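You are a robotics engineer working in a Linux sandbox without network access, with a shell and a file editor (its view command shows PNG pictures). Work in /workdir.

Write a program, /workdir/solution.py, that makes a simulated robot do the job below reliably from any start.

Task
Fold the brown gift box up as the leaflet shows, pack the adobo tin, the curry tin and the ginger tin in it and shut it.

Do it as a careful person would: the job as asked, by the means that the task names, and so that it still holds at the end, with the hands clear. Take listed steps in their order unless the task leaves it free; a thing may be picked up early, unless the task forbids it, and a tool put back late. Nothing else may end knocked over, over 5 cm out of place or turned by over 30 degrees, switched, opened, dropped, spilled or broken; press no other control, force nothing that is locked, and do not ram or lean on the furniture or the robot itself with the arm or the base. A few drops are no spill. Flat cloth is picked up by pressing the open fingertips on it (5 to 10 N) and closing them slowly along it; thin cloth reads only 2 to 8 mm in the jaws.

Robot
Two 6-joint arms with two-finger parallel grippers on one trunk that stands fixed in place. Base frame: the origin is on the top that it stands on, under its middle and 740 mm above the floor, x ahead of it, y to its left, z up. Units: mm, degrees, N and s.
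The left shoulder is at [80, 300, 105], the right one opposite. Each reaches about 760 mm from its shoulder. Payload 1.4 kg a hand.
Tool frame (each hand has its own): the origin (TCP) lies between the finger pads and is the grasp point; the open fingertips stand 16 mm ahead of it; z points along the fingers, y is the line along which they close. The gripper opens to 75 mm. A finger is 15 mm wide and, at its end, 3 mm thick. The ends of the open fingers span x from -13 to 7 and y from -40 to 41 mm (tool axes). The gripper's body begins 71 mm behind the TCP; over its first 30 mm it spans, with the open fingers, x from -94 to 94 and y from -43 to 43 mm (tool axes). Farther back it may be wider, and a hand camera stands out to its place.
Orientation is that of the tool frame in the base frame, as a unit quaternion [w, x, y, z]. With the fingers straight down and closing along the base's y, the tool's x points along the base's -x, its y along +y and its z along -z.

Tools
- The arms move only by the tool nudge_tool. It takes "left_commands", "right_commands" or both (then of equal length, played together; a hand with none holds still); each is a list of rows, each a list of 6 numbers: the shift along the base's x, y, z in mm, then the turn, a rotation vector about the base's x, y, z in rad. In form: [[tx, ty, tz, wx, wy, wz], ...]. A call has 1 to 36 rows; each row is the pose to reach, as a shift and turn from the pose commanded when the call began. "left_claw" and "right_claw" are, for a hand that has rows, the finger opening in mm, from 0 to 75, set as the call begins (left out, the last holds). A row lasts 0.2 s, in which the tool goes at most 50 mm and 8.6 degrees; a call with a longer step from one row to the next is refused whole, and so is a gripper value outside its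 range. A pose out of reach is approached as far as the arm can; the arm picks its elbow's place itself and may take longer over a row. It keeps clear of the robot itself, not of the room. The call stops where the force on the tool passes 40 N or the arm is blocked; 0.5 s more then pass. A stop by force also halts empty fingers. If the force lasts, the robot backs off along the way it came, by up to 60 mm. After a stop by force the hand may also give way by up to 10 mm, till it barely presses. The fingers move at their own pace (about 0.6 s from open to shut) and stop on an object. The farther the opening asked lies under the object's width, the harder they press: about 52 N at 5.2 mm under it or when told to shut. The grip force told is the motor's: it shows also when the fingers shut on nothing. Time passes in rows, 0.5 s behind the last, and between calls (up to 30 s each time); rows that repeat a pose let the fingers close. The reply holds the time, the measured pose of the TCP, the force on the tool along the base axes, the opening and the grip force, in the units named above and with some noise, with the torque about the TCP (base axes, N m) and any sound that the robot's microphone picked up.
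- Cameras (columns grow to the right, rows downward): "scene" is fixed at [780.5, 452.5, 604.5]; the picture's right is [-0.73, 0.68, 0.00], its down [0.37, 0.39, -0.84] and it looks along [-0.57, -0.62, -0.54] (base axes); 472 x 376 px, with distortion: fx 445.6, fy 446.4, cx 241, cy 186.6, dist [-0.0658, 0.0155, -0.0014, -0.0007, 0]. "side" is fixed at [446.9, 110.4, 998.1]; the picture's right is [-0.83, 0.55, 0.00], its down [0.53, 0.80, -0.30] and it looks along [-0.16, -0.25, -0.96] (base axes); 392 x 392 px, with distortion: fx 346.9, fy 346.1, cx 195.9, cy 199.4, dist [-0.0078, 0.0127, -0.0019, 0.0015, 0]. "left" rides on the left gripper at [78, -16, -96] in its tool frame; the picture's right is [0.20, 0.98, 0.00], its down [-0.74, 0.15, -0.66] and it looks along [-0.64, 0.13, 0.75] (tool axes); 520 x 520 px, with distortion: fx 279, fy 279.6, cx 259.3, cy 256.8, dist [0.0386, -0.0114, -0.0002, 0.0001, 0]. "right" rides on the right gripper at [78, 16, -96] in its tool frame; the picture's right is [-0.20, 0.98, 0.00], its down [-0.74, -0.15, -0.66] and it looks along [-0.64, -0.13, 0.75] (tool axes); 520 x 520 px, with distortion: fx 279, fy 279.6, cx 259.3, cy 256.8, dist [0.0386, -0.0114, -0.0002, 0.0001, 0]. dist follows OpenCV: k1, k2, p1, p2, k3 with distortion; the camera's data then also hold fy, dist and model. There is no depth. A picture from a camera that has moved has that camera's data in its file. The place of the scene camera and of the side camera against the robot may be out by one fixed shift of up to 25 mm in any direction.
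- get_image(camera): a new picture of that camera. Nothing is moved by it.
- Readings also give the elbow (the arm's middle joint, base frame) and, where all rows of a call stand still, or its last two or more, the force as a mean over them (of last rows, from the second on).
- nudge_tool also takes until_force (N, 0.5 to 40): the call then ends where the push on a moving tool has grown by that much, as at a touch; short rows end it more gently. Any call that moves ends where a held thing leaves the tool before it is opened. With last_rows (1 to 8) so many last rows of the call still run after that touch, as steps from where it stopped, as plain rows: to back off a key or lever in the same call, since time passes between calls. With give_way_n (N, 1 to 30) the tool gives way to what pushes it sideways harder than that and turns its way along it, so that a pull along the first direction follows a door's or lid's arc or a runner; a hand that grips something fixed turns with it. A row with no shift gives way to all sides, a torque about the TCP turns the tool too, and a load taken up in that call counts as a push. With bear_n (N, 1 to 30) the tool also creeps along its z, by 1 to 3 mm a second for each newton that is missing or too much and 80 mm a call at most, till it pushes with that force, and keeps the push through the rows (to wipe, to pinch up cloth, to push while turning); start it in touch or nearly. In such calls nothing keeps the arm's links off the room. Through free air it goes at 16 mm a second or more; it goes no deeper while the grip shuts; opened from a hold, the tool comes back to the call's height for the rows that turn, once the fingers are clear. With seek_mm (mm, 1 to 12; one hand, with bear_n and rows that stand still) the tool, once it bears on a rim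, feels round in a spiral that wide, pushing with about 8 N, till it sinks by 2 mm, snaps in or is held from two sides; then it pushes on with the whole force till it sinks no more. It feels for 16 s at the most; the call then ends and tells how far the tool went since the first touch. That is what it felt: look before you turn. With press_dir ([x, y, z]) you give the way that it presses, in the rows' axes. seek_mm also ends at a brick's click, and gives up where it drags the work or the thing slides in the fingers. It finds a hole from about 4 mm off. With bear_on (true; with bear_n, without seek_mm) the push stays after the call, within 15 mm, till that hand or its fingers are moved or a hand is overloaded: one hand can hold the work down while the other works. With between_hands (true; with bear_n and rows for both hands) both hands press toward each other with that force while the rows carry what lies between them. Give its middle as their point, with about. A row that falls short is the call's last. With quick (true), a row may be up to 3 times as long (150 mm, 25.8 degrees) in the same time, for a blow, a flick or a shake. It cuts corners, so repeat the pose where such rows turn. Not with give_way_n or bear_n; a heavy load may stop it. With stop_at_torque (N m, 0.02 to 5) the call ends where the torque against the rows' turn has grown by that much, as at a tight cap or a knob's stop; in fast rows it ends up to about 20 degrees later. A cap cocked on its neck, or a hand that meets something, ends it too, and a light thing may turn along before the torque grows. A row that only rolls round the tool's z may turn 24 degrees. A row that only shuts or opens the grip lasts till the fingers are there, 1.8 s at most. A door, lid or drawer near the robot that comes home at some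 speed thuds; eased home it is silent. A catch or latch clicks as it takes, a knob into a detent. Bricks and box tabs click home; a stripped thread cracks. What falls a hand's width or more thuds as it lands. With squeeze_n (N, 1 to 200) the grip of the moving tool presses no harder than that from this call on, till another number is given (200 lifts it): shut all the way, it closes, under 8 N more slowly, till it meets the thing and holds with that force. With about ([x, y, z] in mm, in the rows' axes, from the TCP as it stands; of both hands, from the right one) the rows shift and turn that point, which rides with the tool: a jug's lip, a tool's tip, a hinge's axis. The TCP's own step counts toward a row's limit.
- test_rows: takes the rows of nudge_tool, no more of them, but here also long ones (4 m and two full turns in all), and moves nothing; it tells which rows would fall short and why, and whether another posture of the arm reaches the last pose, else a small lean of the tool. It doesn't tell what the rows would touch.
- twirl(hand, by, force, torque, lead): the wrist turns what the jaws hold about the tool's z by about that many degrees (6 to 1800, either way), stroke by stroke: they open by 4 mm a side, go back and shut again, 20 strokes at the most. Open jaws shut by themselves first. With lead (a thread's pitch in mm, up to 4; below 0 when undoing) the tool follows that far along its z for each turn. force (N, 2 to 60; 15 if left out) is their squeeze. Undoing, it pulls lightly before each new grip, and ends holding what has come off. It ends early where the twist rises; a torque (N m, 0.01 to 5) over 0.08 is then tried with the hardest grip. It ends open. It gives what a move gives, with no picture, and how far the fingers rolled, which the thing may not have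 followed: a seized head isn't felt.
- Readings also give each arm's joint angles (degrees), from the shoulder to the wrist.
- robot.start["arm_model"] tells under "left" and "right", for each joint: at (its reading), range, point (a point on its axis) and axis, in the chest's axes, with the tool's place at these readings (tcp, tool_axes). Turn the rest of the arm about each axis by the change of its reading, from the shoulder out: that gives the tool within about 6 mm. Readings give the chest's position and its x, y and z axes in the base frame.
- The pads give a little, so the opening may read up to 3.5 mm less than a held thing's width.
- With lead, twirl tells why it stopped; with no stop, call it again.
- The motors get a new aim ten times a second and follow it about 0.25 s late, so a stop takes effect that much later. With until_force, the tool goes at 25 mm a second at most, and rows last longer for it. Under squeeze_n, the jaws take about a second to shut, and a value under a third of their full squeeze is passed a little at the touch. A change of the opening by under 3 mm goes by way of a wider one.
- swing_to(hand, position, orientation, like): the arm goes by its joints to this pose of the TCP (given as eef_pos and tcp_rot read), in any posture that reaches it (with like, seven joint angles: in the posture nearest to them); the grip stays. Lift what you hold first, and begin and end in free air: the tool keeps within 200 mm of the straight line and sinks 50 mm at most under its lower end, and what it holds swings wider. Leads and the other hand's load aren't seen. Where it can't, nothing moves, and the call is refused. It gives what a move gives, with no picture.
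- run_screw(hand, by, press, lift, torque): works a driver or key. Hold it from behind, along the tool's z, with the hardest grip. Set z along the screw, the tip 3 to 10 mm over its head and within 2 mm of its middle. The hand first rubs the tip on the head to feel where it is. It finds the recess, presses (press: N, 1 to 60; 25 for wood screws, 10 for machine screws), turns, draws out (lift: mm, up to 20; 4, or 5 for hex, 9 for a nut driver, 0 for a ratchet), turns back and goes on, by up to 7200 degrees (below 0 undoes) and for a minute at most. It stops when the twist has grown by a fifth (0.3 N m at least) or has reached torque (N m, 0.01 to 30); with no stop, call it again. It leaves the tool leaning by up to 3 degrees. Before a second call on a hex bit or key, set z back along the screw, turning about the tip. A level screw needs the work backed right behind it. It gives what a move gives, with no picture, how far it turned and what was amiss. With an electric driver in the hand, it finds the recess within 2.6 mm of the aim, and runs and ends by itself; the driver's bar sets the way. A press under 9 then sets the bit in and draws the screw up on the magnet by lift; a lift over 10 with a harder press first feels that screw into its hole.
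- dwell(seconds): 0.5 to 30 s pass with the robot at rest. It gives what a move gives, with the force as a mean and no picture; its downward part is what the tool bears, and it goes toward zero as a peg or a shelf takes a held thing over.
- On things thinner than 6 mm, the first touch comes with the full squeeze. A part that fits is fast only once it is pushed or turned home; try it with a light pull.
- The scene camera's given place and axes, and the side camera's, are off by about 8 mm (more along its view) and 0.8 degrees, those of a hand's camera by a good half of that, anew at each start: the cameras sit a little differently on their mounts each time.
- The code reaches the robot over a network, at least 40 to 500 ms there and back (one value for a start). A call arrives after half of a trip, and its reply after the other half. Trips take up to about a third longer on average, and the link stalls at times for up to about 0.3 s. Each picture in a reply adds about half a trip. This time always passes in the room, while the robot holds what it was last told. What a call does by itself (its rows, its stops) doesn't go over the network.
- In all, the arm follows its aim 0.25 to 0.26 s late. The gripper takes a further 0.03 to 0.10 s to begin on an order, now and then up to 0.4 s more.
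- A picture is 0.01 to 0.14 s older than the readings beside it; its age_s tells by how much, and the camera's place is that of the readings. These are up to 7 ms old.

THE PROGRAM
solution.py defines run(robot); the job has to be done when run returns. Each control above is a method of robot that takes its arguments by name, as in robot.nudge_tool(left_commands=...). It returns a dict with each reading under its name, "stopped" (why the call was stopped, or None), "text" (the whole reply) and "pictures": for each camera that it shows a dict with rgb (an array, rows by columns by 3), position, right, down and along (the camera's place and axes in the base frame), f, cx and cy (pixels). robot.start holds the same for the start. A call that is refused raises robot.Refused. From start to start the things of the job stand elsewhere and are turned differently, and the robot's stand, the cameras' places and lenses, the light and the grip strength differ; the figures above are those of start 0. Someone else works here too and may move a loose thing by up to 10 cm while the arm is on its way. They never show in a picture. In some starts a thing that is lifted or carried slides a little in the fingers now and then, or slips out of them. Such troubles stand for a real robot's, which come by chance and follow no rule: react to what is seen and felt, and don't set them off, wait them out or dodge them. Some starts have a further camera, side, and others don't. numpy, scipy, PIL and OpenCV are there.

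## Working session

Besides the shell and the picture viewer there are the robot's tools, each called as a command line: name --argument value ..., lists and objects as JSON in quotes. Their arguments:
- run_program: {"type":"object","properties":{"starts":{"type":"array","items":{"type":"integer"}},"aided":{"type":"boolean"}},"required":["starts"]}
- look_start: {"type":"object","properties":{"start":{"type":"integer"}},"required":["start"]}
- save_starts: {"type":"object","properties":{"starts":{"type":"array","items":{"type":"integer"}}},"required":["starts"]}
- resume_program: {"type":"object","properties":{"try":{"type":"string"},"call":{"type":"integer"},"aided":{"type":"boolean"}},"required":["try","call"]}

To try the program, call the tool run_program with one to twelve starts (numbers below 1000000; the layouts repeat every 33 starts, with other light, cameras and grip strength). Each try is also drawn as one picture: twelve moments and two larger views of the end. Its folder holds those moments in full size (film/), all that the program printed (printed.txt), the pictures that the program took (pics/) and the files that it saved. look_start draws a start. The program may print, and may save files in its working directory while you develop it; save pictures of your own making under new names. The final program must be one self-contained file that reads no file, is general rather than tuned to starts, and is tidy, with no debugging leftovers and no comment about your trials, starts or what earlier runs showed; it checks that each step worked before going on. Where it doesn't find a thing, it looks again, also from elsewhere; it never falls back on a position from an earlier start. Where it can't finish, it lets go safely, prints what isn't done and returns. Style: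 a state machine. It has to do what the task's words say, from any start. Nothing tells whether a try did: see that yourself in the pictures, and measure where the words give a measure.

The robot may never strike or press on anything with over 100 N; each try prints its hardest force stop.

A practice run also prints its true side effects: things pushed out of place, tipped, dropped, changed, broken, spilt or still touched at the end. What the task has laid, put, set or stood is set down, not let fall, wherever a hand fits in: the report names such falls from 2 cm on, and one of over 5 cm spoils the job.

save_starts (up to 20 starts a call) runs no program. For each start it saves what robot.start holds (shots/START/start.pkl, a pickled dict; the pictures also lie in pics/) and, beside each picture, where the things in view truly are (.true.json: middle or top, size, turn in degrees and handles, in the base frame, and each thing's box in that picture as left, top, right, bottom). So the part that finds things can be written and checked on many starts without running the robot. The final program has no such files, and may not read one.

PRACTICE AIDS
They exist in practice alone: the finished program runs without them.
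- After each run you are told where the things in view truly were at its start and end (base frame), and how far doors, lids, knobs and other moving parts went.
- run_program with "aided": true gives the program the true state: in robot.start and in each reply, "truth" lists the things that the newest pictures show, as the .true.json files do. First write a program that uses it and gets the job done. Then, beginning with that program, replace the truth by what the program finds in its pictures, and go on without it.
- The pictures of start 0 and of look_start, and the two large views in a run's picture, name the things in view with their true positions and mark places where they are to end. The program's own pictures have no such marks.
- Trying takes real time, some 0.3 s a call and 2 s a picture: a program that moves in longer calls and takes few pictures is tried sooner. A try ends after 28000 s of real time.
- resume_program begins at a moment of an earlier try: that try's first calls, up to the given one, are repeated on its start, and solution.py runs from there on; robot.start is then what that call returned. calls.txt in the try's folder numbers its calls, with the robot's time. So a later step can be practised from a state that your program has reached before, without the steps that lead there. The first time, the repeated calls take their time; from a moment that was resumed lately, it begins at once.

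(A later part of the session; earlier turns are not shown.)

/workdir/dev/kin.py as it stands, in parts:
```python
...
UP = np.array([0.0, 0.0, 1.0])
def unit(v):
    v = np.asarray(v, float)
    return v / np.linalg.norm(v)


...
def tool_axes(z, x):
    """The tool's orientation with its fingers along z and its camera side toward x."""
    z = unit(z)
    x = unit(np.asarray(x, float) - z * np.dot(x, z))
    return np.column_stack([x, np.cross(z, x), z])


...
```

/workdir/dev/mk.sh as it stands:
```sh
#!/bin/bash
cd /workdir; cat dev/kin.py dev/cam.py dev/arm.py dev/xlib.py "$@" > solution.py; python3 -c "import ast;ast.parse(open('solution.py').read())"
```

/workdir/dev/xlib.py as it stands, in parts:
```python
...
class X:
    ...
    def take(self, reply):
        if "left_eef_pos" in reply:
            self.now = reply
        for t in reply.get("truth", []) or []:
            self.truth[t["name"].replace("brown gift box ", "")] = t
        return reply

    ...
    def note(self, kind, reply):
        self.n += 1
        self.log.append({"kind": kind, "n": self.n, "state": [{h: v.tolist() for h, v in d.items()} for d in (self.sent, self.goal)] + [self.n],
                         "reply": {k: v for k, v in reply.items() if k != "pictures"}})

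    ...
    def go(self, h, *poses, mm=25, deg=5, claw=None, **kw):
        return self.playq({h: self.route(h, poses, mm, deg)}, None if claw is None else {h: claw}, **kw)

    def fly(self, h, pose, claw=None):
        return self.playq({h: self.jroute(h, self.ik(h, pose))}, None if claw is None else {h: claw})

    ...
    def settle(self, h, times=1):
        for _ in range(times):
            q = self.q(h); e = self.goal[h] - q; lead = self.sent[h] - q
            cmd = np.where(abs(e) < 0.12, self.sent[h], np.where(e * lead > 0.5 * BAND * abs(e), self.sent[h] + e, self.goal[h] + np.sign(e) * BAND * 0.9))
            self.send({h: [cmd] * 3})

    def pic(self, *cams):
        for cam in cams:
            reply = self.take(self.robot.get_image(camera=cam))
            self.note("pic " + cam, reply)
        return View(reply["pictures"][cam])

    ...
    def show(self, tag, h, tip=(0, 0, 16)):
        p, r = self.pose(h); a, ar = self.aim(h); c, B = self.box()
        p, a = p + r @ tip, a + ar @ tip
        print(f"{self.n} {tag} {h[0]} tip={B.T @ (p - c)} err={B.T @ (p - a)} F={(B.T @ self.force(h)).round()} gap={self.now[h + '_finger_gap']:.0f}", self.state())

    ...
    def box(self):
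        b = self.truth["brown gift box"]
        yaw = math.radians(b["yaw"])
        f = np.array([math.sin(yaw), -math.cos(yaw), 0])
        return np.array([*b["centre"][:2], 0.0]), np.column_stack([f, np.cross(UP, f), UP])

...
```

run_program --starts '[24]' --aided true

```text
start 24: the program ran to its end; ended at 121 s after 39 calls; force stops 0; side effects: gift box is still touched; picture: runs/010_start24/film.png
truly, at the start (base frame, mm): brown gift box middle [325.0, 6.0, 2.0], turned 112.0 degrees; adobo tin middle [277.0, 308.0, 17.0], turned 20.0 degrees; brown gift box inside top [321.0, 4.0, 3.0], turned 112.0 degrees; curry tin middle [234.0, 385.0, 17.0], turned 29.0 degrees; ginger tin middle [192.0, 462.0, 17.0], turned 38.0 degrees; brown gift box left inner wall middle [401.0, -187.0, 2.0], turned to 0.0 degrees (shut 90.0, open 0.0); brown gift box left wall top middle [388.0, -154.0, 2.0], turned to 0.0 degrees (shut 90.0, open 0.0); brown gift box left outer wall middle [375.0, -121.0, 2.0], turned to 0.0 degrees (shut 90.0, open 0.0); brown gift box left back ear middle [284.0, -149.0, 2.0], turned to 0.0 degrees (shut 90.0, open 0.0); brown gift box left front ear middle [461.0, -79.0, 2.0], turned to -0.0 degrees (shut 90.0, open 0.0); white tin board middle [234.0, 385.0, 4.0], turned 29.0 degrees; brown gift box left lid wing middle [189.0, -173.0, 2.0], turned to 0.0 degrees (shut 90.0, open 0.0); brown gift box back wall middle [235.0, -30.0, 2.0], turned to -0.0 degrees (shut 90.0, open 0.0); brown gift box front wall middle [414.0, 41.0, 2.0], turned to 0.0 degrees (shut 90.0, open 0.0); brown gift box lid middle [147.0, -65.0, 2.0], turned to -0.0 degrees (shut 90.0, open 0.0); brown gift box tuck flap middle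 [62.0, -99.0, 2.0], turned to -0.0 degrees (shut 90.0, open 0.0)
truly, at the end (base frame, mm): brown gift box middle [327.0, 3.0, 2.0], turned 112.0 degrees; adobo tin middle [277.0, 308.0, 17.0], turned 20.0 degrees; brown gift box inside top [323.0, 2.0, 3.0], turned 112.0 degrees; curry tin middle [234.0, 385.0, 17.0], turned 29.0 degrees; ginger tin middle [192.0, 462.0, 17.0], turned 38.0 degrees; brown gift box left inner wall middle [403.0, -190.0, 2.0], turned to -0.0 degrees (shut 90.0, open 0.0); brown gift box right outer wall middle [277.0, 129.0, 2.0], turned to 0.0 degrees (shut 90.0, open 0.0); brown gift box left wall top middle [390.0, -157.0, 2.0], turned to -0.1 degrees (shut 90.0, open 0.0); brown gift box back wall middle [237.0, -33.0, 2.0], turned to 0.0 degrees (shut 90.0, open 0.0); brown gift box left outer wall middle [377.0, -123.0, 2.0], turned to 0.2 degrees (shut 90.0, open 0.0); brown gift box right wall top middle [264.0, 163.0, 2.0], turned to -0.0 degrees (shut 90.0, open 0.0); brown gift box right back ear middle [191.0, 88.0, 2.0], turned to 0.0 degrees (shut 90.0, open 0.0); brown gift box front wall middle [417.0, 38.0, 2.0], turned to 0.0 degrees (shut 90.0, open 0.0); brown gift box right front ear middle [368.0, 158.0, 2.0], turned to 0.0 degrees (shut 90.0, open 0.0); brown gift box right inner wall middle [251.0, 196.0, 2.0], turned to -0.0 degrees (shut 90.0, open 0.0); brown gift box left back ear middle [286.0, -152.0, 2.0], turned to 0.0 degrees (shut 90.0, open 0.0)
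truly, parts that move: brown gift box left inner wall turns from 90 (shut) to 0 (open) degrees: 0 at the start, 0 to 4.5 on the way, -0 at the end; brown gift box left wall top turns from 90 (shut) to 0 (open) degrees: 0 at the start, -0.1 to 4.9 on the way, -0.1 at the end; brown gift box left outer wall turns from 90 (shut) to 0 (open) degrees: 0 at the start, 0 to 5.9 on the way, 0.2 at the end; brown gift box left back ear turns from 90 (shut) to 0 (open) degrees: 0 at the start, 0 to 8.4 on the way, 0 at the end; brown gift box left front ear turns from 90 (shut) to 0 (open) degrees: -0 at the start, -0 to -0 on the way, 0 at the end; brown gift box left lid wing turns from 90 (shut) to 0 (open) degrees: 0 at the start, 0 to 0 on the way, -0 at the end; brown gift box back wall turns from 90 (shut) to 0 (open) degrees: -0 at the start, -0 to -0 on the way, 0 at the end; brown gift box front wall turns from 90 (shut) to 0 (open) degrees: 0 at the start, 0 to 0 on the way, 0 at the end
9 in r tip=[ -89.2 -158.7    3. ] err=[ -1.2 -16.7  -3. ] F=[ 0. -6.  1.] gap=0 box 325,6,2 y112 t0 
10 up r tip=[ -88.8 -158.3   12.4] err=[ -0.8 -16.3  -3.6] F=[-0. -4. -4.] gap=0 box 325,6,2 y112 t0 lbe=8
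11 up r tip=[ -89.3 -143.4   24. ] err=[-1.7 -4.3 -2. ] F=[ 1. -1. -3.] gap=0 box 325,5,2 y112 t0 
12 up r tip=[ -89.2 -138.5   29. ] err=[-1.2 -3.5 -3. ] F=[-0. -2. -3.] gap=0 box 325,5,2 y112 t0 
14 fold r tip=[ -87.9 -126.6   34.1] err=[ 0.1 -1.6 -0.9] F=[5. 1. 0.] gap=0 box 325,5,2 y112 t0 
15   off r tip=[ -89.4 -151.    40.3] err=[-1.4 -1.   0.3] F=[-1.  1. -2.] gap=0 box 325,5,2 y112 t0 
16 fold r tip=[ -88.  -104.1   40. ] err=[-0.  -1.1  0. ] F=[ 3. -2.  1.] gap=0 box 325,5,2 y112 t0 
17   off r tip=[ -90.7 -150.1   38.3] err=[-2.7 -0.1 -1.7] F=[-0. -0. -2.] gap=0 box 325,5,2 y112 t0 
18 fold r tip=[-88.2 -80.8  37.8] err=[-0.2 -0.8 -2.2] F=[ 0. -2.  2.] gap=0 box 325,5,2 y112 t0 
19   off r tip=[ -89.8 -151.3   37.2] err=[-1.8 -1.3 -2.8] F=[ 0.  1. -4.] gap=0 box 325,5,2 y112 t0 
20 fold r tip=[-89.8 -55.3  23.4] err=[-0.9 -0.6 -1.6] F=[ 1. -1.  3.] gap=0 box 326,5,2 y112 t0 
21   off r tip=[ -89.7 -150.4   39.6] err=[-1.7 -0.4 -0.4] F=[ 1.  2. -2.] gap=0 box 326,5,2 y112 t0 
23 10s r tip=[ -88.4 -149.9   40.8] err=[-0.8 -0.8  0.8] F=[ 0.  0. -2.] gap=0 box 326,4,2 y112 t0 
24 40s r tip=[ -85.8 -151.3   43.2] err=[ 1.8 -2.2  3.2] F=[ 1.  0. -2.] gap=0 box 326,4,2 y112 t0 
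30 in r tip=[  -1.  -235.4    4.5] err=[ -1.  -19.4  -1.5] F=[ 4. -5.  2.] gap=0 box 327,3,2 y112 t0 
31 up r tip=[  -0.9 -234.7   16.5] err=[ -0.9 -18.7  -3.5] F=[-1. -5. -3.] gap=0 box 327,3,2 y112 t0 liw=2 low=3 lwt=2
32 up r tip=[  -1.2 -232.9   29.7] err=[ -1.2 -18.9  -4.3] F=[-1. -4. -3.] gap=0 box 327,3,2 y112 t0 liw=4 low=6 lwt=5
33 up r tip=[  -3.  -209.2   41.1] err=[-3.  -4.2 -3.9] F=[ 0. -1. -3.] gap=0 box 327,3,2 y112 t0 
34 fold r tip=[  -2.2 -170.2   43.2] err=[-2.2 -0.2 -1.8] F=[0. 1. 1.] gap=0 box 327,3,2 y112 t0 
35 fold r tip=[  -1.1 -136.5   41.7] err=[-1.1 -1.5 -3.3] F=[ 1. -1.  2.] gap=0 box 327,3,2 y112 t0 
36 fold r tip=[  -0.2 -106.8   41.1] err=[-0.2 -0.8 -3.9] F=[ 5. -2. -0.] gap=0 box 327,3,2 y112 t0 
39   off r tip=[  -1.6 -229.9   44.2] err=[-1.6  0.1 -0.8] F=[-4.  3. -1.] gap=0 box 327,3,2 y112 t0
```

```bash
cd /workdir; cat > dev/e7.py <<'E'

def main(x):
    c, B = x.box(); f, u = B[:, 0], B[:, 1]
    P = lambda a, b, z: c + B @ [a, b, z]
    p = P(0, 30, 100); rad = unit((p - [60, 300, 0]) * [1, 1, 0])
    Rl = tool_axes(-UP + 0.4 * rad, -rad)
    L = lambda z: (P(0, 50, z) - Rl @ [0, 0, 16], Rl)
    x.fly("left", L(90), claw=0); x.go("left", L(15))
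    x.go("left", L(-20), mm=8)
    tip = np.array([0, 0, 16.]); out = 0.15
    def T(a, b, z, tilt=8):
        t = math.radians(tilt)
        Rr = tool_axes(u * math.sin(t) - UP * math.cos(t) + out * f, -f)
        return x.P(a, b, z) - Rr @ tip, Rr
    def S(tag): x.show(tag, "right", tip)
    F = -88
    x.fly("right", T(F, -170, 30), claw=0)
    for t0 in (0,):
        x.go("right", T(F, -170, 12, t0)); x.settle("right")
        x.go("right", T(F, -170, 2, t0), mm=3); x.pic("right")
        x.go("right", T(F, -138, 4, t0), mm=5); S("in")
        x.go("right", T(F, -138, 20, t0), T(F, -125, 38, 10), T(F, -105, 45, 20), mm=15); S("quick")
        x.go("right", T(F, -170, 50, 10), mm=15); S("  off")
    out = 0.45; F = 102
    x.fly("right", T(F, -180, 40, 20)); x.go("right", T(F, -178, -10, 20), mm=10); x.pic("right")
    x.go("right", T(F, -150, -10, 20), mm=5); S("under"); x.pic("right")
    for b, z, t in ((-145, 15, 20), (-140, 30, 20), (-125, 40, 25), (-104, 40, 25), (-80, 38, 30), (-60, 22, 30)):
        x.go("right", T(F, -150, 10, 20), T(F, b, z, t), mm=6); S("fold")
        x.go("right", T(F, -150, 10, 20), T(F, -152, -8, 20), mm=10); S("  off")
    x.note("d", x.take(x.robot.dwell(seconds=10))); S("10s")
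    x.note("d", x.take(x.robot.dwell(seconds=30))); S("40s")
    x.pic("right", "scene")
E
dev/mk.sh dev/e7.py
```

```text
(no output)
```

run_program --starts '[24]' --aided true

```text
start 24: the program ran to its end; ended at 109 s after 32 calls; force stops 0; side effects: gift box is still touched; picture: runs/011_start24/film.png
truly, at the start (base frame, mm): brown gift box middle [325.0, 6.0, 2.0], turned 112.0 degrees; adobo tin middle [277.0, 308.0, 17.0], turned 20.0 degrees; brown gift box inside top [321.0, 4.0, 3.0], turned 112.0 degrees; curry tin middle [234.0, 385.0, 17.0], turned 29.0 degrees; ginger tin middle [192.0, 462.0, 17.0], turned 38.0 degrees; brown gift box left inner wall middle [401.0, -187.0, 2.0], turned to 0.0 degrees (shut 90.0, open 0.0); brown gift box left wall top middle [388.0, -154.0, 2.0], turned to 0.0 degrees (shut 90.0, open 0.0); brown gift box left outer wall middle [375.0, -121.0, 2.0], turned to 0.0 degrees (shut 90.0, open 0.0); brown gift box left back ear middle [284.0, -149.0, 2.0], turned to 0.0 degrees (shut 90.0, open 0.0); brown gift box left front ear middle [461.0, -79.0, 2.0], turned to -0.0 degrees (shut 90.0, open 0.0); white tin board middle [234.0, 385.0, 4.0], turned 29.0 degrees; brown gift box left lid wing middle [189.0, -173.0, 2.0], turned to 0.0 degrees (shut 90.0, open 0.0); brown gift box back wall middle [235.0, -30.0, 2.0], turned to -0.0 degrees (shut 90.0, open 0.0); brown gift box front wall middle [414.0, 41.0, 2.0], turned to 0.0 degrees (shut 90.0, open 0.0); brown gift box lid middle [147.0, -65.0, 2.0], turned to -0.0 degrees (shut 90.0, open 0.0); brown gift box tuck flap middle [62.0, -99.0, 2.0], turned to -0.0 degrees (shut 90.0, open 0.0)
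truly, at the end (base frame, mm): brown gift box middle [327.0, 4.0, 2.0], turned 112.0 degrees; adobo tin middle [277.0, 308.0, 17.0], turned 20.0 degrees; brown gift box inside top [323.0, 3.0, 3.0], turned 112.0 degrees; curry tin middle [234.0, 385.0, 17.0], turned 29.0 degrees; ginger tin middle [192.0, 462.0, 17.0], turned 38.0 degrees; brown gift box left front ear middle [454.0, -55.0, 30.0], turned to 84.3 degrees (shut 90.0, open 0.0); brown gift box right outer wall middle [276.0, 130.0, 2.0], turned to 0.0 degrees (shut 90.0, open 0.0); brown gift box left wall top middle [392.0, -155.0, 2.0], turned to -0.0 degrees (shut 90.0, open 0.0); brown gift box left outer wall middle [378.0, -122.0, 2.0], turned to 0.1 degrees (shut 90.0, open 0.0); brown gift box left inner wall middle [405.0, -188.0, 2.0], turned to -0.0 degrees (shut 90.0, open 0.0); brown gift box back wall middle [238.0, -32.0, 2.0], turned to 0.0 degrees (shut 90.0, open 0.0); brown gift box right wall top middle [262.0, 163.0, 2.0], turned to -0.0 degrees (shut 90.0, open 0.0); brown gift box right back ear middle [191.0, 88.0, 2.0], turned to 0.0 degrees (shut 90.0, open 0.0); brown gift box front wall middle [416.0, 40.0, 2.0], turned to 0.0 degrees (shut 90.0, open 0.0); brown gift box right front ear middle [367.0, 159.0, 2.0], turned to 0.0 degrees (shut 90.0, open 0.0); brown gift box right inner wall middle [249.0, 196.0, 2.0], turned to -0.0 degrees (shut 90.0, open 0.0)
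truly, parts that move: brown gift box left inner wall turns from 90 (shut) to 0 (open) degrees: 0 at the start, 0 to 0 on the way, -0 at the end; brown gift box left wall top turns from 90 (shut) to 0 (open) degrees: 0 at the start, 0 to 0 on the way, -0 at the end; brown gift box left outer wall turns from 90 (shut) to 0 (open) degrees: 0 at the start, 0 to 0.1 on the way, 0.1 at the end; brown gift box left back ear turns from 90 (shut) to 0 (open) degrees: 0 at the start, 0 to 43.8 on the way, 19.2 at the end; brown gift box left front ear turns from 90 (shut) to 0 (open) degrees: -0 at the start, -0 to 160.2 on the way, 84.3 at the end; brown gift box left lid wing turns from 90 (shut) to 0 (open) degrees: 0 at the start, 0 to 0 on the way, -0 at the end; brown gift box back wall turns from 90 (shut) to 0 (open) degrees: -0 at the start, -0 to -0 on the way, 0 at the end; brown gift box front wall turns from 90 (shut) to 0 (open) degrees: 0 at the start, 0 to 0.3 on the way, 0 at the end
9 in r tip=[ -88.9 -158.7    2.5] err=[ -0.9 -20.7  -1.5] F=[-3. -7. -1.] gap=0 box 325,6,2 y112 t0 
10 quick r tip=[ -88.2 -141.6   43.1] err=[ -0.2 -36.6  -1.9] F=[ 0. -8.  6.] gap=0 box 325,6,2 y112 t0 lbe=44
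11   off r tip=[ -88.3 -171.    53.9] err=[-0.3 -1.   3.9] F=[-2.  2. -3.] gap=0 box 325,6,2 y112 t0 lbe=19
15 under r tip=[ 106.2 -156.6  -10.9] err=[ 4.2 -6.6 -0.9] F=[ 7. -3.  0.] gap=0 box 325,5,2 y112 t0 lbe=19
17 fold r tip=[ 105.2 -155.4    7.5] err=[  3.2 -10.4  -7.5] F=[ 0. -2. -4.] gap=0 box 325,5,2 y112 t0 lbe=19 lfe=14
18   off r tip=[ 104.7 -159.3   -8.6] err=[ 2.7 -7.3 -0.6] F=[ 2. -2.  2.] gap=0 box 325,5,2 y112 t0 lbe=19 lfe=1
19 fold r tip=[ 104.6 -150.6   24.6] err=[  2.6 -10.6  -5.4] F=[-1. -2. -3.] gap=0 box 325,5,2 y112 t0 lbe=19 lfe=29
20   off r tip=[ 104.1 -159.3   -6.8] err=[ 2.1 -7.3  1.2] F=[-0. -1.  2.] gap=0 box 325,5,2 y112 t0 lbe=19
21 fold r tip=[ 104.4 -141.7   35.3] err=[  2.4 -16.7  -4.7] F=[-1. -3. -2.] gap=0 box 325,5,2 y112 t0 lbe=19 lfe=41
22   off r tip=[ 103.3 -158.6   -7.2] err=[ 1.3 -6.6  0.8] F=[ 1. -0.  4.] gap=0 box 325,5,2 y112 t0 lbe=19 lfe=11
23 fold r tip=[ 103.9 -109.4   40.9] err=[ 1.9 -5.4  0.9] F=[-1. -1. -3.] gap=0 box 325,5,2 y112 t0 lbe=19 lfe=77
24   off r tip=[  99.5 -149.8    4.1] err=[-2.5  2.2 12.1] F=[-1. -2. 10.] gap=0 box 325,5,2 y112 t0 lbe=19 lfe=38
25 fold r tip=[106.1 -88.1  36.8] err=[ 5.  -8.5 -1.2] F=[ 3. -1. -1.] gap=0 box 326,5,2 y112 t0 lbe=19 lfe=114
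26   off r tip=[ 100.8 -150.     4.5] err=[-1.2  2.  12.5] F=[-0. -1.  9.] gap=0 box 326,5,2 y112 t0 lbe=19 lfe=58
27 fold r tip=[104.2 -66.1  20.8] err=[ 2.2 -6.1 -1.2] F=[ 5. -2.  1.] gap=0 box 326,5,2 y112 t0 lbe=19 lfe=160
28   off r tip=[ 105.2 -152.3   -4.2] err=[ 3.2 -0.3  3.8] F=[1. 1. 3.] gap=0 box 326,5,2 y112 t0 lbe=19 lfe=84
29 10s r tip=[ 104.2 -152.8   -5.7] err=[ 3.1 -1.2  2.3] F=[-0.  1.  3.] gap=0 box 327,5,2 y112 t0 lbe=19 lfe=84
30 40s r tip=[ 105.1 -152.7   -7.6] err=[ 3.7 -2.   0.4] F=[-1.  0.  3.] gap=0 box 327,4,2 y112 t0 lbe=19 lfe=84
```

```bash
cd /workdir && ls && wc -l dev/*.py
```

```text
dev
pics
runs
shots
solution.py
start0
tmp
   77 dev/arm.py
   19 dev/base.py
   33 dev/cam.py
   20 dev/e1.py
   30 dev/e2.py
   42 dev/e3.py
   24 dev/e4.py
   19 dev/e5.py
   37 dev/e6.py
   32 dev/e7.py
   69 dev/kin.py
   19 dev/mont.py
  176 dev/xlib.py
  597 total
```

```bash
cd /workdir && cat dev/kin.py dev/cam.py dev/arm.py
```

```text
import math
import numpy as np
from scipy.spatial.transform import Rotation

UP = np.array([0.0, 0.0, 1.0])


def unit(v):
    v = np.asarray(v, float)
    return v / np.linalg.norm(v)


def rot(axis, degrees):
    return Rotation.from_rotvec(unit(axis) * math.radians(degrees)).as_matrix()


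def rotvec(matrix):
    return Rotation.from_matrix(matrix).as_rotvec()


def quat_matrix(q):
    return Rotation.from_quat([q[1], q[2], q[3], q[0]]).as_matrix()


def matrix_quat(matrix):
    x, y, z, w = Rotation.from_matrix(matrix).as_quat()
    return [float(w), float(x), float(y), float(z)]


def tool_axes(z, x):
    """The tool's orientation with its fingers along z and its camera side toward x."""
    z = unit(z)
    x = unit(np.asarray(x, float) - z * np.dot(x, z))
    return np.column_stack([x, np.cross(z, x), z])


class Chain:
    """One arm's kinematics, from the robot's own model."""
    JOINTS = (0, 1, 3, 4, 5, 6)

    def __init__(self, model, chest):
        self.at = np.array([model["at"][i] for i in self.JOINTS], float)
        self.range = np.array([model["range"][i] for i in self.JOINTS], float)
        self.point = np.array([model["point"][i] for i in self.JOINTS], float) + chest
        self.axis = np.array([unit(model["axis"][i]) for i in self.JOINTS])
        self.tcp = np.array(model["tcp"], float) + chest
        self.tool = Rotation.from_matrix(np.array(model["tool_axes"], float).T).as_matrix()

    def forward(self, q):
        turn, shift = np.eye(3), np.zeros(3)
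        points, axes = [], []
        for i in range(6):
            points.append(turn @ self.point[i] + shift)
            axes.append(turn @ self.axis[i])
            step = rot(axes[-1], q[i] - self.at[i])
            turn, shift = step @ turn, step @ (shift - points[-1]) + points[-1]
        return turn @ self.tcp + shift, turn @ self.tool, np.array(points), np.array(axes)

    def inverse(self, p, r, q=None):
        q = (self.at if q is None else np.array(q, float)).copy()
        for _ in range(60):
            fp, fr, points, axes = self.forward(q)
            error = np.r_[p - fp, 200 * rotvec(r @ fr.T)]
            if np.linalg.norm(error) < 0.05:
                break
            jac = np.vstack([np.cross(axes, fp - points).T, 200 * axes.T])
            step = np.degrees(np.linalg.solve(jac.T @ jac + 20 * np.eye(6), jac.T @ error))
            q = np.clip(q + step * min(1, 20 / max(1e-9, abs(step).max())), *self.range.T)
        return q, float(np.linalg.norm(error))
import cv2


class View:
    """A picture with its camera model."""

    def __init__(self, picture):
        self.rgb = np.ascontiguousarray(picture["rgb"])
        self.place = np.array(picture["position"], float)
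        axes = np.column_stack([picture["right"], picture["down"], picture["along"]])
        self.axes = Rotation.from_matrix(axes).as_matrix()
        self.matrix = np.array([[picture["f"], 0, picture["cx"]],
                                [0, picture.get("fy", picture["f"]), picture["cy"]], [0, 0, 1.0]])
        self.dist = np.array(picture.get("dist", np.zeros(5)), float)

    def project(self, points):
        local = (np.asarray(points, float) - self.place) @ self.axes
        depth = np.maximum(local[..., 2], 1.0)
        x, y = local[..., 0] / depth, local[..., 1] / depth
        r2 = np.minimum(x * x + y * y, 2.5)
        k1, k2, p1, p2, k3 = self.dist
        gain = 1 + r2 * (k1 + r2 * (k2 + r2 * k3))
        xd = x * gain + 2 * p1 * x * y + p2 * (r2 + 2 * x * x)
        yd = y * gain + 2 * p2 * x * y + p1 * (r2 + 2 * y * y)
        return np.stack([self.matrix[0, 0] * xd + self.matrix[0, 2], self.matrix[1, 1] * yd + self.matrix[1, 2]], -1)

    def rays(self, pixels):
        flat = cv2.undistortPoints(np.asarray(pixels, float).reshape(-1, 1, 2), self.matrix, self.dist)[:, 0]
        return np.column_stack([flat, np.ones(len(flat))]) @ self.axes.T

    def on_plane(self, pixels, z):
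        rays = self.rays(pixels)
        return self.place + rays * ((z - self.place[2]) / rays[:, 2])[:, None]


def turn_about(index, radians):
    """Rotations about a coordinate axis, one for each angle."""
    radians = np.asarray(radians, float)
    out = np.zeros(radians.shape + (3, 3))
    a, b = (index + 1) % 3, (index + 2) % 3
    out[..., index, index] = 1
    out[..., a, a] = out[..., b, b] = np.cos(radians)
    out[..., b, a] = np.sin(radians)
    out[..., a, b] = -out[..., b, a]
    return out


class Arm:
    """Closed-form kinematics of one arm, as it is read and, with the calibration, as it truly stands."""
    JOINTS = [0, 1, 3, 4, 5, 6]
    STRAIGHT = np.array([0, 0, 90, 0, 90, 0.0])
    TOOL = np.array([[0, 0, 1], [0, 1, 0], [-1, 0, 0.0]])

    def __init__(self, model, chest):
        at = np.array(model["at"], float)[self.JOINTS]
        self.limits = np.array(model["range"], float)[self.JOINTS]
        points = np.vstack([np.array(model["point"], float)[self.JOINTS], model["tcp"]]) + chest
        axes = np.array(model["axis"], float)[self.JOINTS]
        for i in range(6):
            step = rot(axes[i], self.STRAIGHT[i] - at[i])
            points[i:] = (points[i:] - points[i]) @ step.T + points[i]
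            axes[i:] = axes[i:] @ step.T
        self.sign = np.sign(axes[range(6), [2, 1, 1, 1, 2, 0]])
        self.foot = points[0] * [1, 1, 0]
        flat = (points - self.foot) * [1, 0, 1]
        wrist = np.array([flat[4, 0], 0, flat[5, 2]])
        self.shoulder = flat[1]
        self.links = np.array([flat[2] - flat[1], flat[3] - flat[2], wrist - flat[3], flat[6] - wrist])
        self.error = np.zeros(15)

    def chain(self, q, error=None):
        """The tool's place and axes, and the shoulder, elbow, forearm end and wrist, for joint readings q."""
        error = self.error if error is None else error
        a = np.radians((np.asarray(q, float) + error[:6] - self.STRAIGHT) * self.sign)
        frame = turn_about(0, math.radians(error[9])) @ turn_about(1, math.radians(error[10])) @ turn_about(2, a[..., 0])
        points = [self.foot + error[6:9] + frame @ self.shoulder]
        for i in range(3):
            frame = frame @ turn_about(1, a[..., i + 1])
            points.append(points[-1] + frame @ self.links[i])
        frame = frame @ turn_about(2, a[..., 4]) @ turn_about(0, a[..., 5])
        axes = frame @ self.TOOL
        return points[-1] + frame @ self.links[3] + axes @ error[11:14], axes, np.stack(points, -2)

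    def true(self, q):
        return self.chain(q)[:2]

    def read(self, q):
        return self.chain(q, np.zeros(15))[:2]

    def solve(self, place, axes, error=None):
        """Joint readings for a tool pose, and the room in degrees that they leave to the limits."""
        error = self.error if error is None else error
        lean = turn_about(0, math.radians(error[9])) @ turn_about(1, math.radians(error[10]))
        wrist = (place - axes @ (error[11:14] + self.TOOL.T @ self.links[3]) - self.foot - error[6:9]) @ lean
        yaw = np.arctan2(wrist[..., 1], wrist[..., 0])
        frame = turn_about(2, -yaw) @ lean.T @ axes @ self.TOOL.T
        side = np.arcsin(np.clip(frame[..., 1, 0], -1, 1))
        pitch = np.arctan2(-frame[..., 2, 0], frame[..., 0, 0])
        roll = np.arctan2(-frame[..., 1, 2], frame[..., 1, 1])
        pitch = np.where(pitch < -2, pitch + 2 * np.pi, pitch)
        upper, fore, last = self.links[:3, 0] + 1j * self.links[:3, 2]
        span = (np.hypot(wrist[..., 0], wrist[..., 1]) - self.shoulder[0] + 1j * (wrist[..., 2] - self.shoulder[2])
                - last * np.exp(-1j * pitch))
        cosine = (abs(span) ** 2 - abs(upper) ** 2 - abs(fore) ** 2) / (2 * abs(upper) * abs(fore))
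        elbow = np.arccos(np.clip(cosine, -1, 1)) + np.angle(fore / upper)
        lift = -np.angle(span / (upper + fore * np.exp(-1j * elbow)))
        a = np.stack([yaw, lift, elbow, pitch - lift - elbow, side, roll], -1)
        q = np.degrees(a) * self.sign + self.STRAIGHT - error[:6]
        room = np.minimum(q - self.limits[:, 0], self.limits[:, 1] - q).min(-1)
        return q, np.minimum(room, 200 * (0.97 - cosine))
```

```bash
cd /workdir && cat dev/xlib.py; cat dev/mk.sh; cat dev/e7.py; cat dev/base.py
```

```text
import pickle
np.set_printoptions(suppress=True, precision=1, linewidth=200)
HANDS = ("left", "right")
BAND = np.array([0.35, 1.05, 0.85, 0.75, 0.7, 0.75])
CAL = {'right': [1.47, -0.12, 1.0, 2.63, 3.02, -1.03, 18.63, 2.54, -1.07, -0.46, -0.63, 0.93, 0.42, -2.54, 0.0], 'left': [-0.44, 0.39, 0.34, 1.38, 0.18, 0.33, 6.51, -1.42, -1.58, 0.35, -0.65, -0.71, 0.08, -1.63, -0.0]}


def blend(a, b, t):
    return a[0] + (b[0] - a[0]) * t, Rotation.from_rotvec(rotvec(b[1] @ a[1].T) * t).as_matrix() @ a[1]


class Unreachable(Exception):
    pass


class X:
    def __init__(self, robot, state=None, model=None):
        self.robot = robot
        self.now = robot.start
        self.model = model or robot.start["arm_model"]
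        self.arm = {h: Arm(self.model[h], np.array([0, 0, 105.])) for h in HANDS}
        for h in HANDS:
            self.arm[h].error = np.array(CAL[h])
        self.truth, self.log, self.n = {}, [], 0
        self.take(robot.start)
        self.sent = {h: self.q(h) for h in HANDS}
        self.goal = {h: self.q(h) for h in HANDS}
        if state:
            self.sent, self.goal = ({h: np.array(v) for h, v in d.items()} for d in state[:2])
            self.n = state[2]

    def take(self, reply):
        if "left_eef_pos" in reply:
            self.now = reply
        for t in reply.get("truth", []) or []:
            self.truth[t["name"].replace("brown gift box ", "")] = t
        return reply

    def q(self, h):
        return np.array(self.now[h + "_joint angles"], float)[Arm.JOINTS]

    def pose(self, h):
        return self.arm[h].true(self.q(h))

    def aim(self, h):
        return self.arm[h].true(self.goal[h])

    def force(self, h):
        return np.array(self.now[h + "_wrist_force"], float)

    def send(self, cmds, claws=None, **kw):
        n = max(len(c) for c in cmds.values())
        for i in range(0, n, 36):
            args, ends = dict(kw), {}
            for h, c in cmds.items():
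                c = np.array((list(c) + [c[-1]] * n)[i:min(n, i + 36)])
                p0, r0 = self.arm[h].read(self.sent[h])
                p, r = self.arm[h].read(c)
                args[h + "_commands"] = np.c_[p - p0, Rotation.from_matrix(r @ r0.T).as_rotvec()].tolist()
                ends[h] = c[-1]
                if claws and h in claws and i == 0:
                    args[h + "_claw"] = claws[h]
            reply = self.take(self.robot.nudge_tool(**args))
            self.sent.update(ends)
            extra = [l for l in reply["text"].split("\n") if any(w in l for w in ("short", "sound", "click", "thud", "heard", "micro"))]
            if extra: print("   !!", self.n + 1, extra)
            if reply["stopped"]:
                print("STOPPED", self.n + 1, reply["stopped"])
                for h in cmds:
                    self.sent[h] = self.goal[h] = self.q(h)
            self.note("nudge", reply)
            if reply["stopped"]:
                break
        return reply

    def note(self, kind, reply):
        self.n += 1
        self.log.append({"kind": kind, "n": self.n, "state": [{h: v.tolist() for h, v in d.items()} for d in (self.sent, self.goal)] + [self.n],
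                         "reply": {k: v for k, v in reply.items() if k != "pictures"}})

    def playq(self, paths, claws=None, hold=2, comp=3, **kw):
        cmds = {}
        for h, qs in paths.items():
            lead, last, out = self.sent[h] - self.goal[h], self.goal[h], []
            for q in qs:
                lead = np.clip(lead + comp * (q - last), np.minimum(-BAND, lead), np.maximum(BAND, lead))
                last = q
                out.append(q + lead)
            cmds[h] = out + out[-1:] * hold
            self.goal[h] = last
        return self.send(cmds, claws, **kw)

    def ik(self, h, pose):
        q, room = self.arm[h].solve(np.array(pose[0], float), pose[1])
        if room < 3:
            raise Unreachable(f"{h} {pose[0]} z={pose[1][:, 2]} q={q} room={room:.1f}")
        return q

    def route(self, h, poses, mm=25, deg=5):
        out, a = [], self.aim(h)
        for b in poses:
            b = (np.array(b[0], float), b[1])
            n = max(1, math.ceil(np.linalg.norm(b[0] - a[0]) / mm), math.ceil(np.degrees(np.linalg.norm(rotvec(b[1] @ a[1].T))) / deg))
            out += [self.ik(h, blend(a, b, (i + 1) / n)) for i in range(n)]
            a = b
        return out

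    def jroute(self, h, qb):
        qa, n = self.goal[h], 1
        while True:
            qs = qa + (qb - qa) * np.linspace(0, 1, n + 1)[:, None]
            p, r = self.arm[h].true(qs)
            if np.linalg.norm(np.diff(p, axis=0), axis=1).max() < 30 and Rotation.from_matrix(r[1:] @ r[:-1].transpose(0, 2, 1)).magnitude().max() < 0.085:
                return list(qs[1:])
            n += 1 + n // 4

    def go(self, h, *poses, mm=25, deg=5, claw=None, **kw):
        return self.playq({h: self.route(h, poses, mm, deg)}, None if claw is None else {h: claw}, **kw)

    def fly(self, h, pose, claw=None):
        return self.playq({h: self.jroute(h, self.ik(h, pose))}, None if claw is None else {h: claw})

    def both(self, left, right, mm=25, deg=5, claws=None, **kw):
        return self.playq({"left": self.route("left", left, mm, deg), "right": self.route("right", right, mm, deg)}, claws, **kw)

    def by(self, h, d, **kw):
        p, r = self.aim(h)
        return self.go(h, (p + np.array(d, float), r), **kw)

    def claw(self, h, gap, rows=4, **kw):
        return self.playq({h: [self.goal[h]] * rows}, {h: gap}, **kw)

    def settle(self, h, times=1):
        for _ in range(times):
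            q = self.q(h); e = self.goal[h] - q; lead = self.sent[h] - q
            cmd = np.where(abs(e) < 0.12, self.sent[h], np.where(e * lead > 0.5 * BAND * abs(e), self.sent[h] + e, self.goal[h] + np.sign(e) * BAND * 0.9))
            self.send({h: [cmd] * 3})

    def pic(self, *cams):
        for cam in cams:
            reply = self.take(self.robot.get_image(camera=cam))
            self.note("pic " + cam, reply)
        return View(reply["pictures"][cam])

    def save(self):
        pickle.dump({"log": self.log, "model": self.model, "start": {k: v for k, v in self.robot.start.items() if k != "pictures"}}, open("log.pkl", "wb"))

    def show(self, tag, h, tip=(0, 0, 16)):
        p, r = self.pose(h); a, ar = self.aim(h); c, B = self.box()
        p, a = p + r @ tip, a + ar @ tip
        print(f"{self.n} {tag} {h[0]} tip={B.T @ (p - c)} err={B.T @ (p - a)} F={(B.T @ self.force(h)).round()} gap={self.now[h + '_finger_gap']:.0f}", self.state())

    def state(self):
        b = self.truth["brown gift box"]
        short = lambda k: "".join(w[0] for w in k.split())
        return f"box {b['centre'][0]:.0f},{b['centre'][1]:.0f},{b['centre'][2]:.0f} y{b['yaw']:.0f} t{b['tilt']} " + " ".join(f"{short(k)}={t['now']:.0f}" for k, t in sorted(self.truth.items()) if "now" in t and abs(t["now"]) > 0.5)

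    def box(self):
        b = self.truth["brown gift box"]
        yaw = math.radians(b["yaw"])
        f = np.array([math.sin(yaw), -math.cos(yaw), 0])
        return np.array([*b["centre"][:2], 0.0]), np.column_stack([f, np.cross(UP, f), UP])

    def P(self, f, u, z):
        c, B = self.box()
        return c + B @ [f, u, z]


def run(robot):
    x = X(robot, *RESUME) if "RESUME" in globals() else X(robot)
    try:
        main(x)
    except Unreachable as e:
        print("UNREACHABLE", e)
    finally:
        x.save()
#!/bin/bash
cd /workdir; cat dev/kin.py dev/cam.py dev/arm.py dev/xlib.py "$@" > solution.py; python3 -c "import ast;ast.parse(open('solution.py').read())"

def main(x):
    c, B = x.box(); f, u = B[:, 0], B[:, 1]
    P = lambda a, b, z: c + B @ [a, b, z]
    p = P(0, 30, 100); rad = unit((p - [60, 300, 0]) * [1, 1, 0])
    Rl = tool_axes(-UP + 0.4 * rad, -rad)
    L = lambda z: (P(0, 50, z) - Rl @ [0, 0, 16], Rl)
    x.fly("left", L(90), claw=0); x.go("left", L(15))
    x.go("left", L(-20), mm=8)
    tip = np.array([0, 0, 16.]); out = 0.15
    def T(a, b, z, tilt=8):
        t = math.radians(tilt)
        Rr = tool_axes(u * math.sin(t) - UP * math.cos(t) + out * f, -f)
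        return x.P(a, b, z) - Rr @ tip, Rr
    def S(tag): x.show(tag, "right", tip)
    F = -88
    x.fly("right", T(F, -170, 30), claw=0)
    for t0 in (0,):
        x.go("right", T(F, -170, 12, t0)); x.settle("right")
        x.go("right", T(F, -170, 2, t0), mm=3); x.pic("right")
        x.go("right", T(F, -138, 4, t0), mm=5); S("in")
        x.go("right", T(F, -138, 20, t0), T(F, -125, 38, 10), T(F, -105, 45, 20), mm=15); S("quick")
        x.go("right", T(F, -170, 50, 10), mm=15); S("  off")
    out = 0.45; F = 102
    x.fly("right", T(F, -180, 40, 20)); x.go("right", T(F, -178, -10, 20), mm=10); x.pic("right")
    x.go("right", T(F, -150, -10, 20), mm=5); S("under"); x.pic("right")
    for b, z, t in ((-145, 15, 20), (-140, 30, 20), (-125, 40, 25), (-104, 40, 25), (-80, 38, 30), (-60, 22, 30)):
        x.go("right", T(F, -150, 10, 20), T(F, b, z, t), mm=6); S("fold")
        x.go("right", T(F, -150, 10, 20), T(F, -152, -8, 20), mm=10); S("  off")
    x.note("d", x.take(x.robot.dwell(seconds=10))); S("10s")
    x.note("d", x.take(x.robot.dwell(seconds=30))); S("40s")
    x.pic("right", "scene")
import sys,os,pickle,json,glob
exec(open('/workdir/dev/kin.py').read()); exec(open('/workdir/dev/cam.py').read())
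np.set_printoptions(suppress=True,precision=1,linewidth=160)
def shot(s): return pickle.load(open(f'/workdir/shots/{s}/start.pkl','rb'))
def truth(s):
    th={}
    for f in glob.glob(f'/workdir/shots/{s}/pics/*.true.json'):
        for t in json.load(open(f))['things']: th[t['name']]=t
    return th
from PIL import Image
def runpic(run,name):
    d=glob.glob(f'/workdir/runs/{run:03d}_*')[0]
    p=json.load(open(f'{d}/pics/{name}.json')); p['rgb']=np.array(Image.open(f'{d}/pics/{name}.png').convert('RGB')); return p
def runpics(run,cam):
    d=glob.glob(f'/workdir/runs/{run:03d}_*')[0]
    return sorted(os.path.basename(f)[:-4] for f in glob.glob(f'{d}/pics/*_{cam}.png'))
def runlog(run): return pickle.load(open(glob.glob(f'/workdir/runs/{run:03d}_*')[0]+'/log.pkl','rb'))
def boxframe(x,y,yaw):
    a=np.radians(yaw); f=np.array([np.sin(a),-np.cos(a),0]); return np.array([x,y,0.]),np.column_stack([f,np.cross(UP,f),UP])
```

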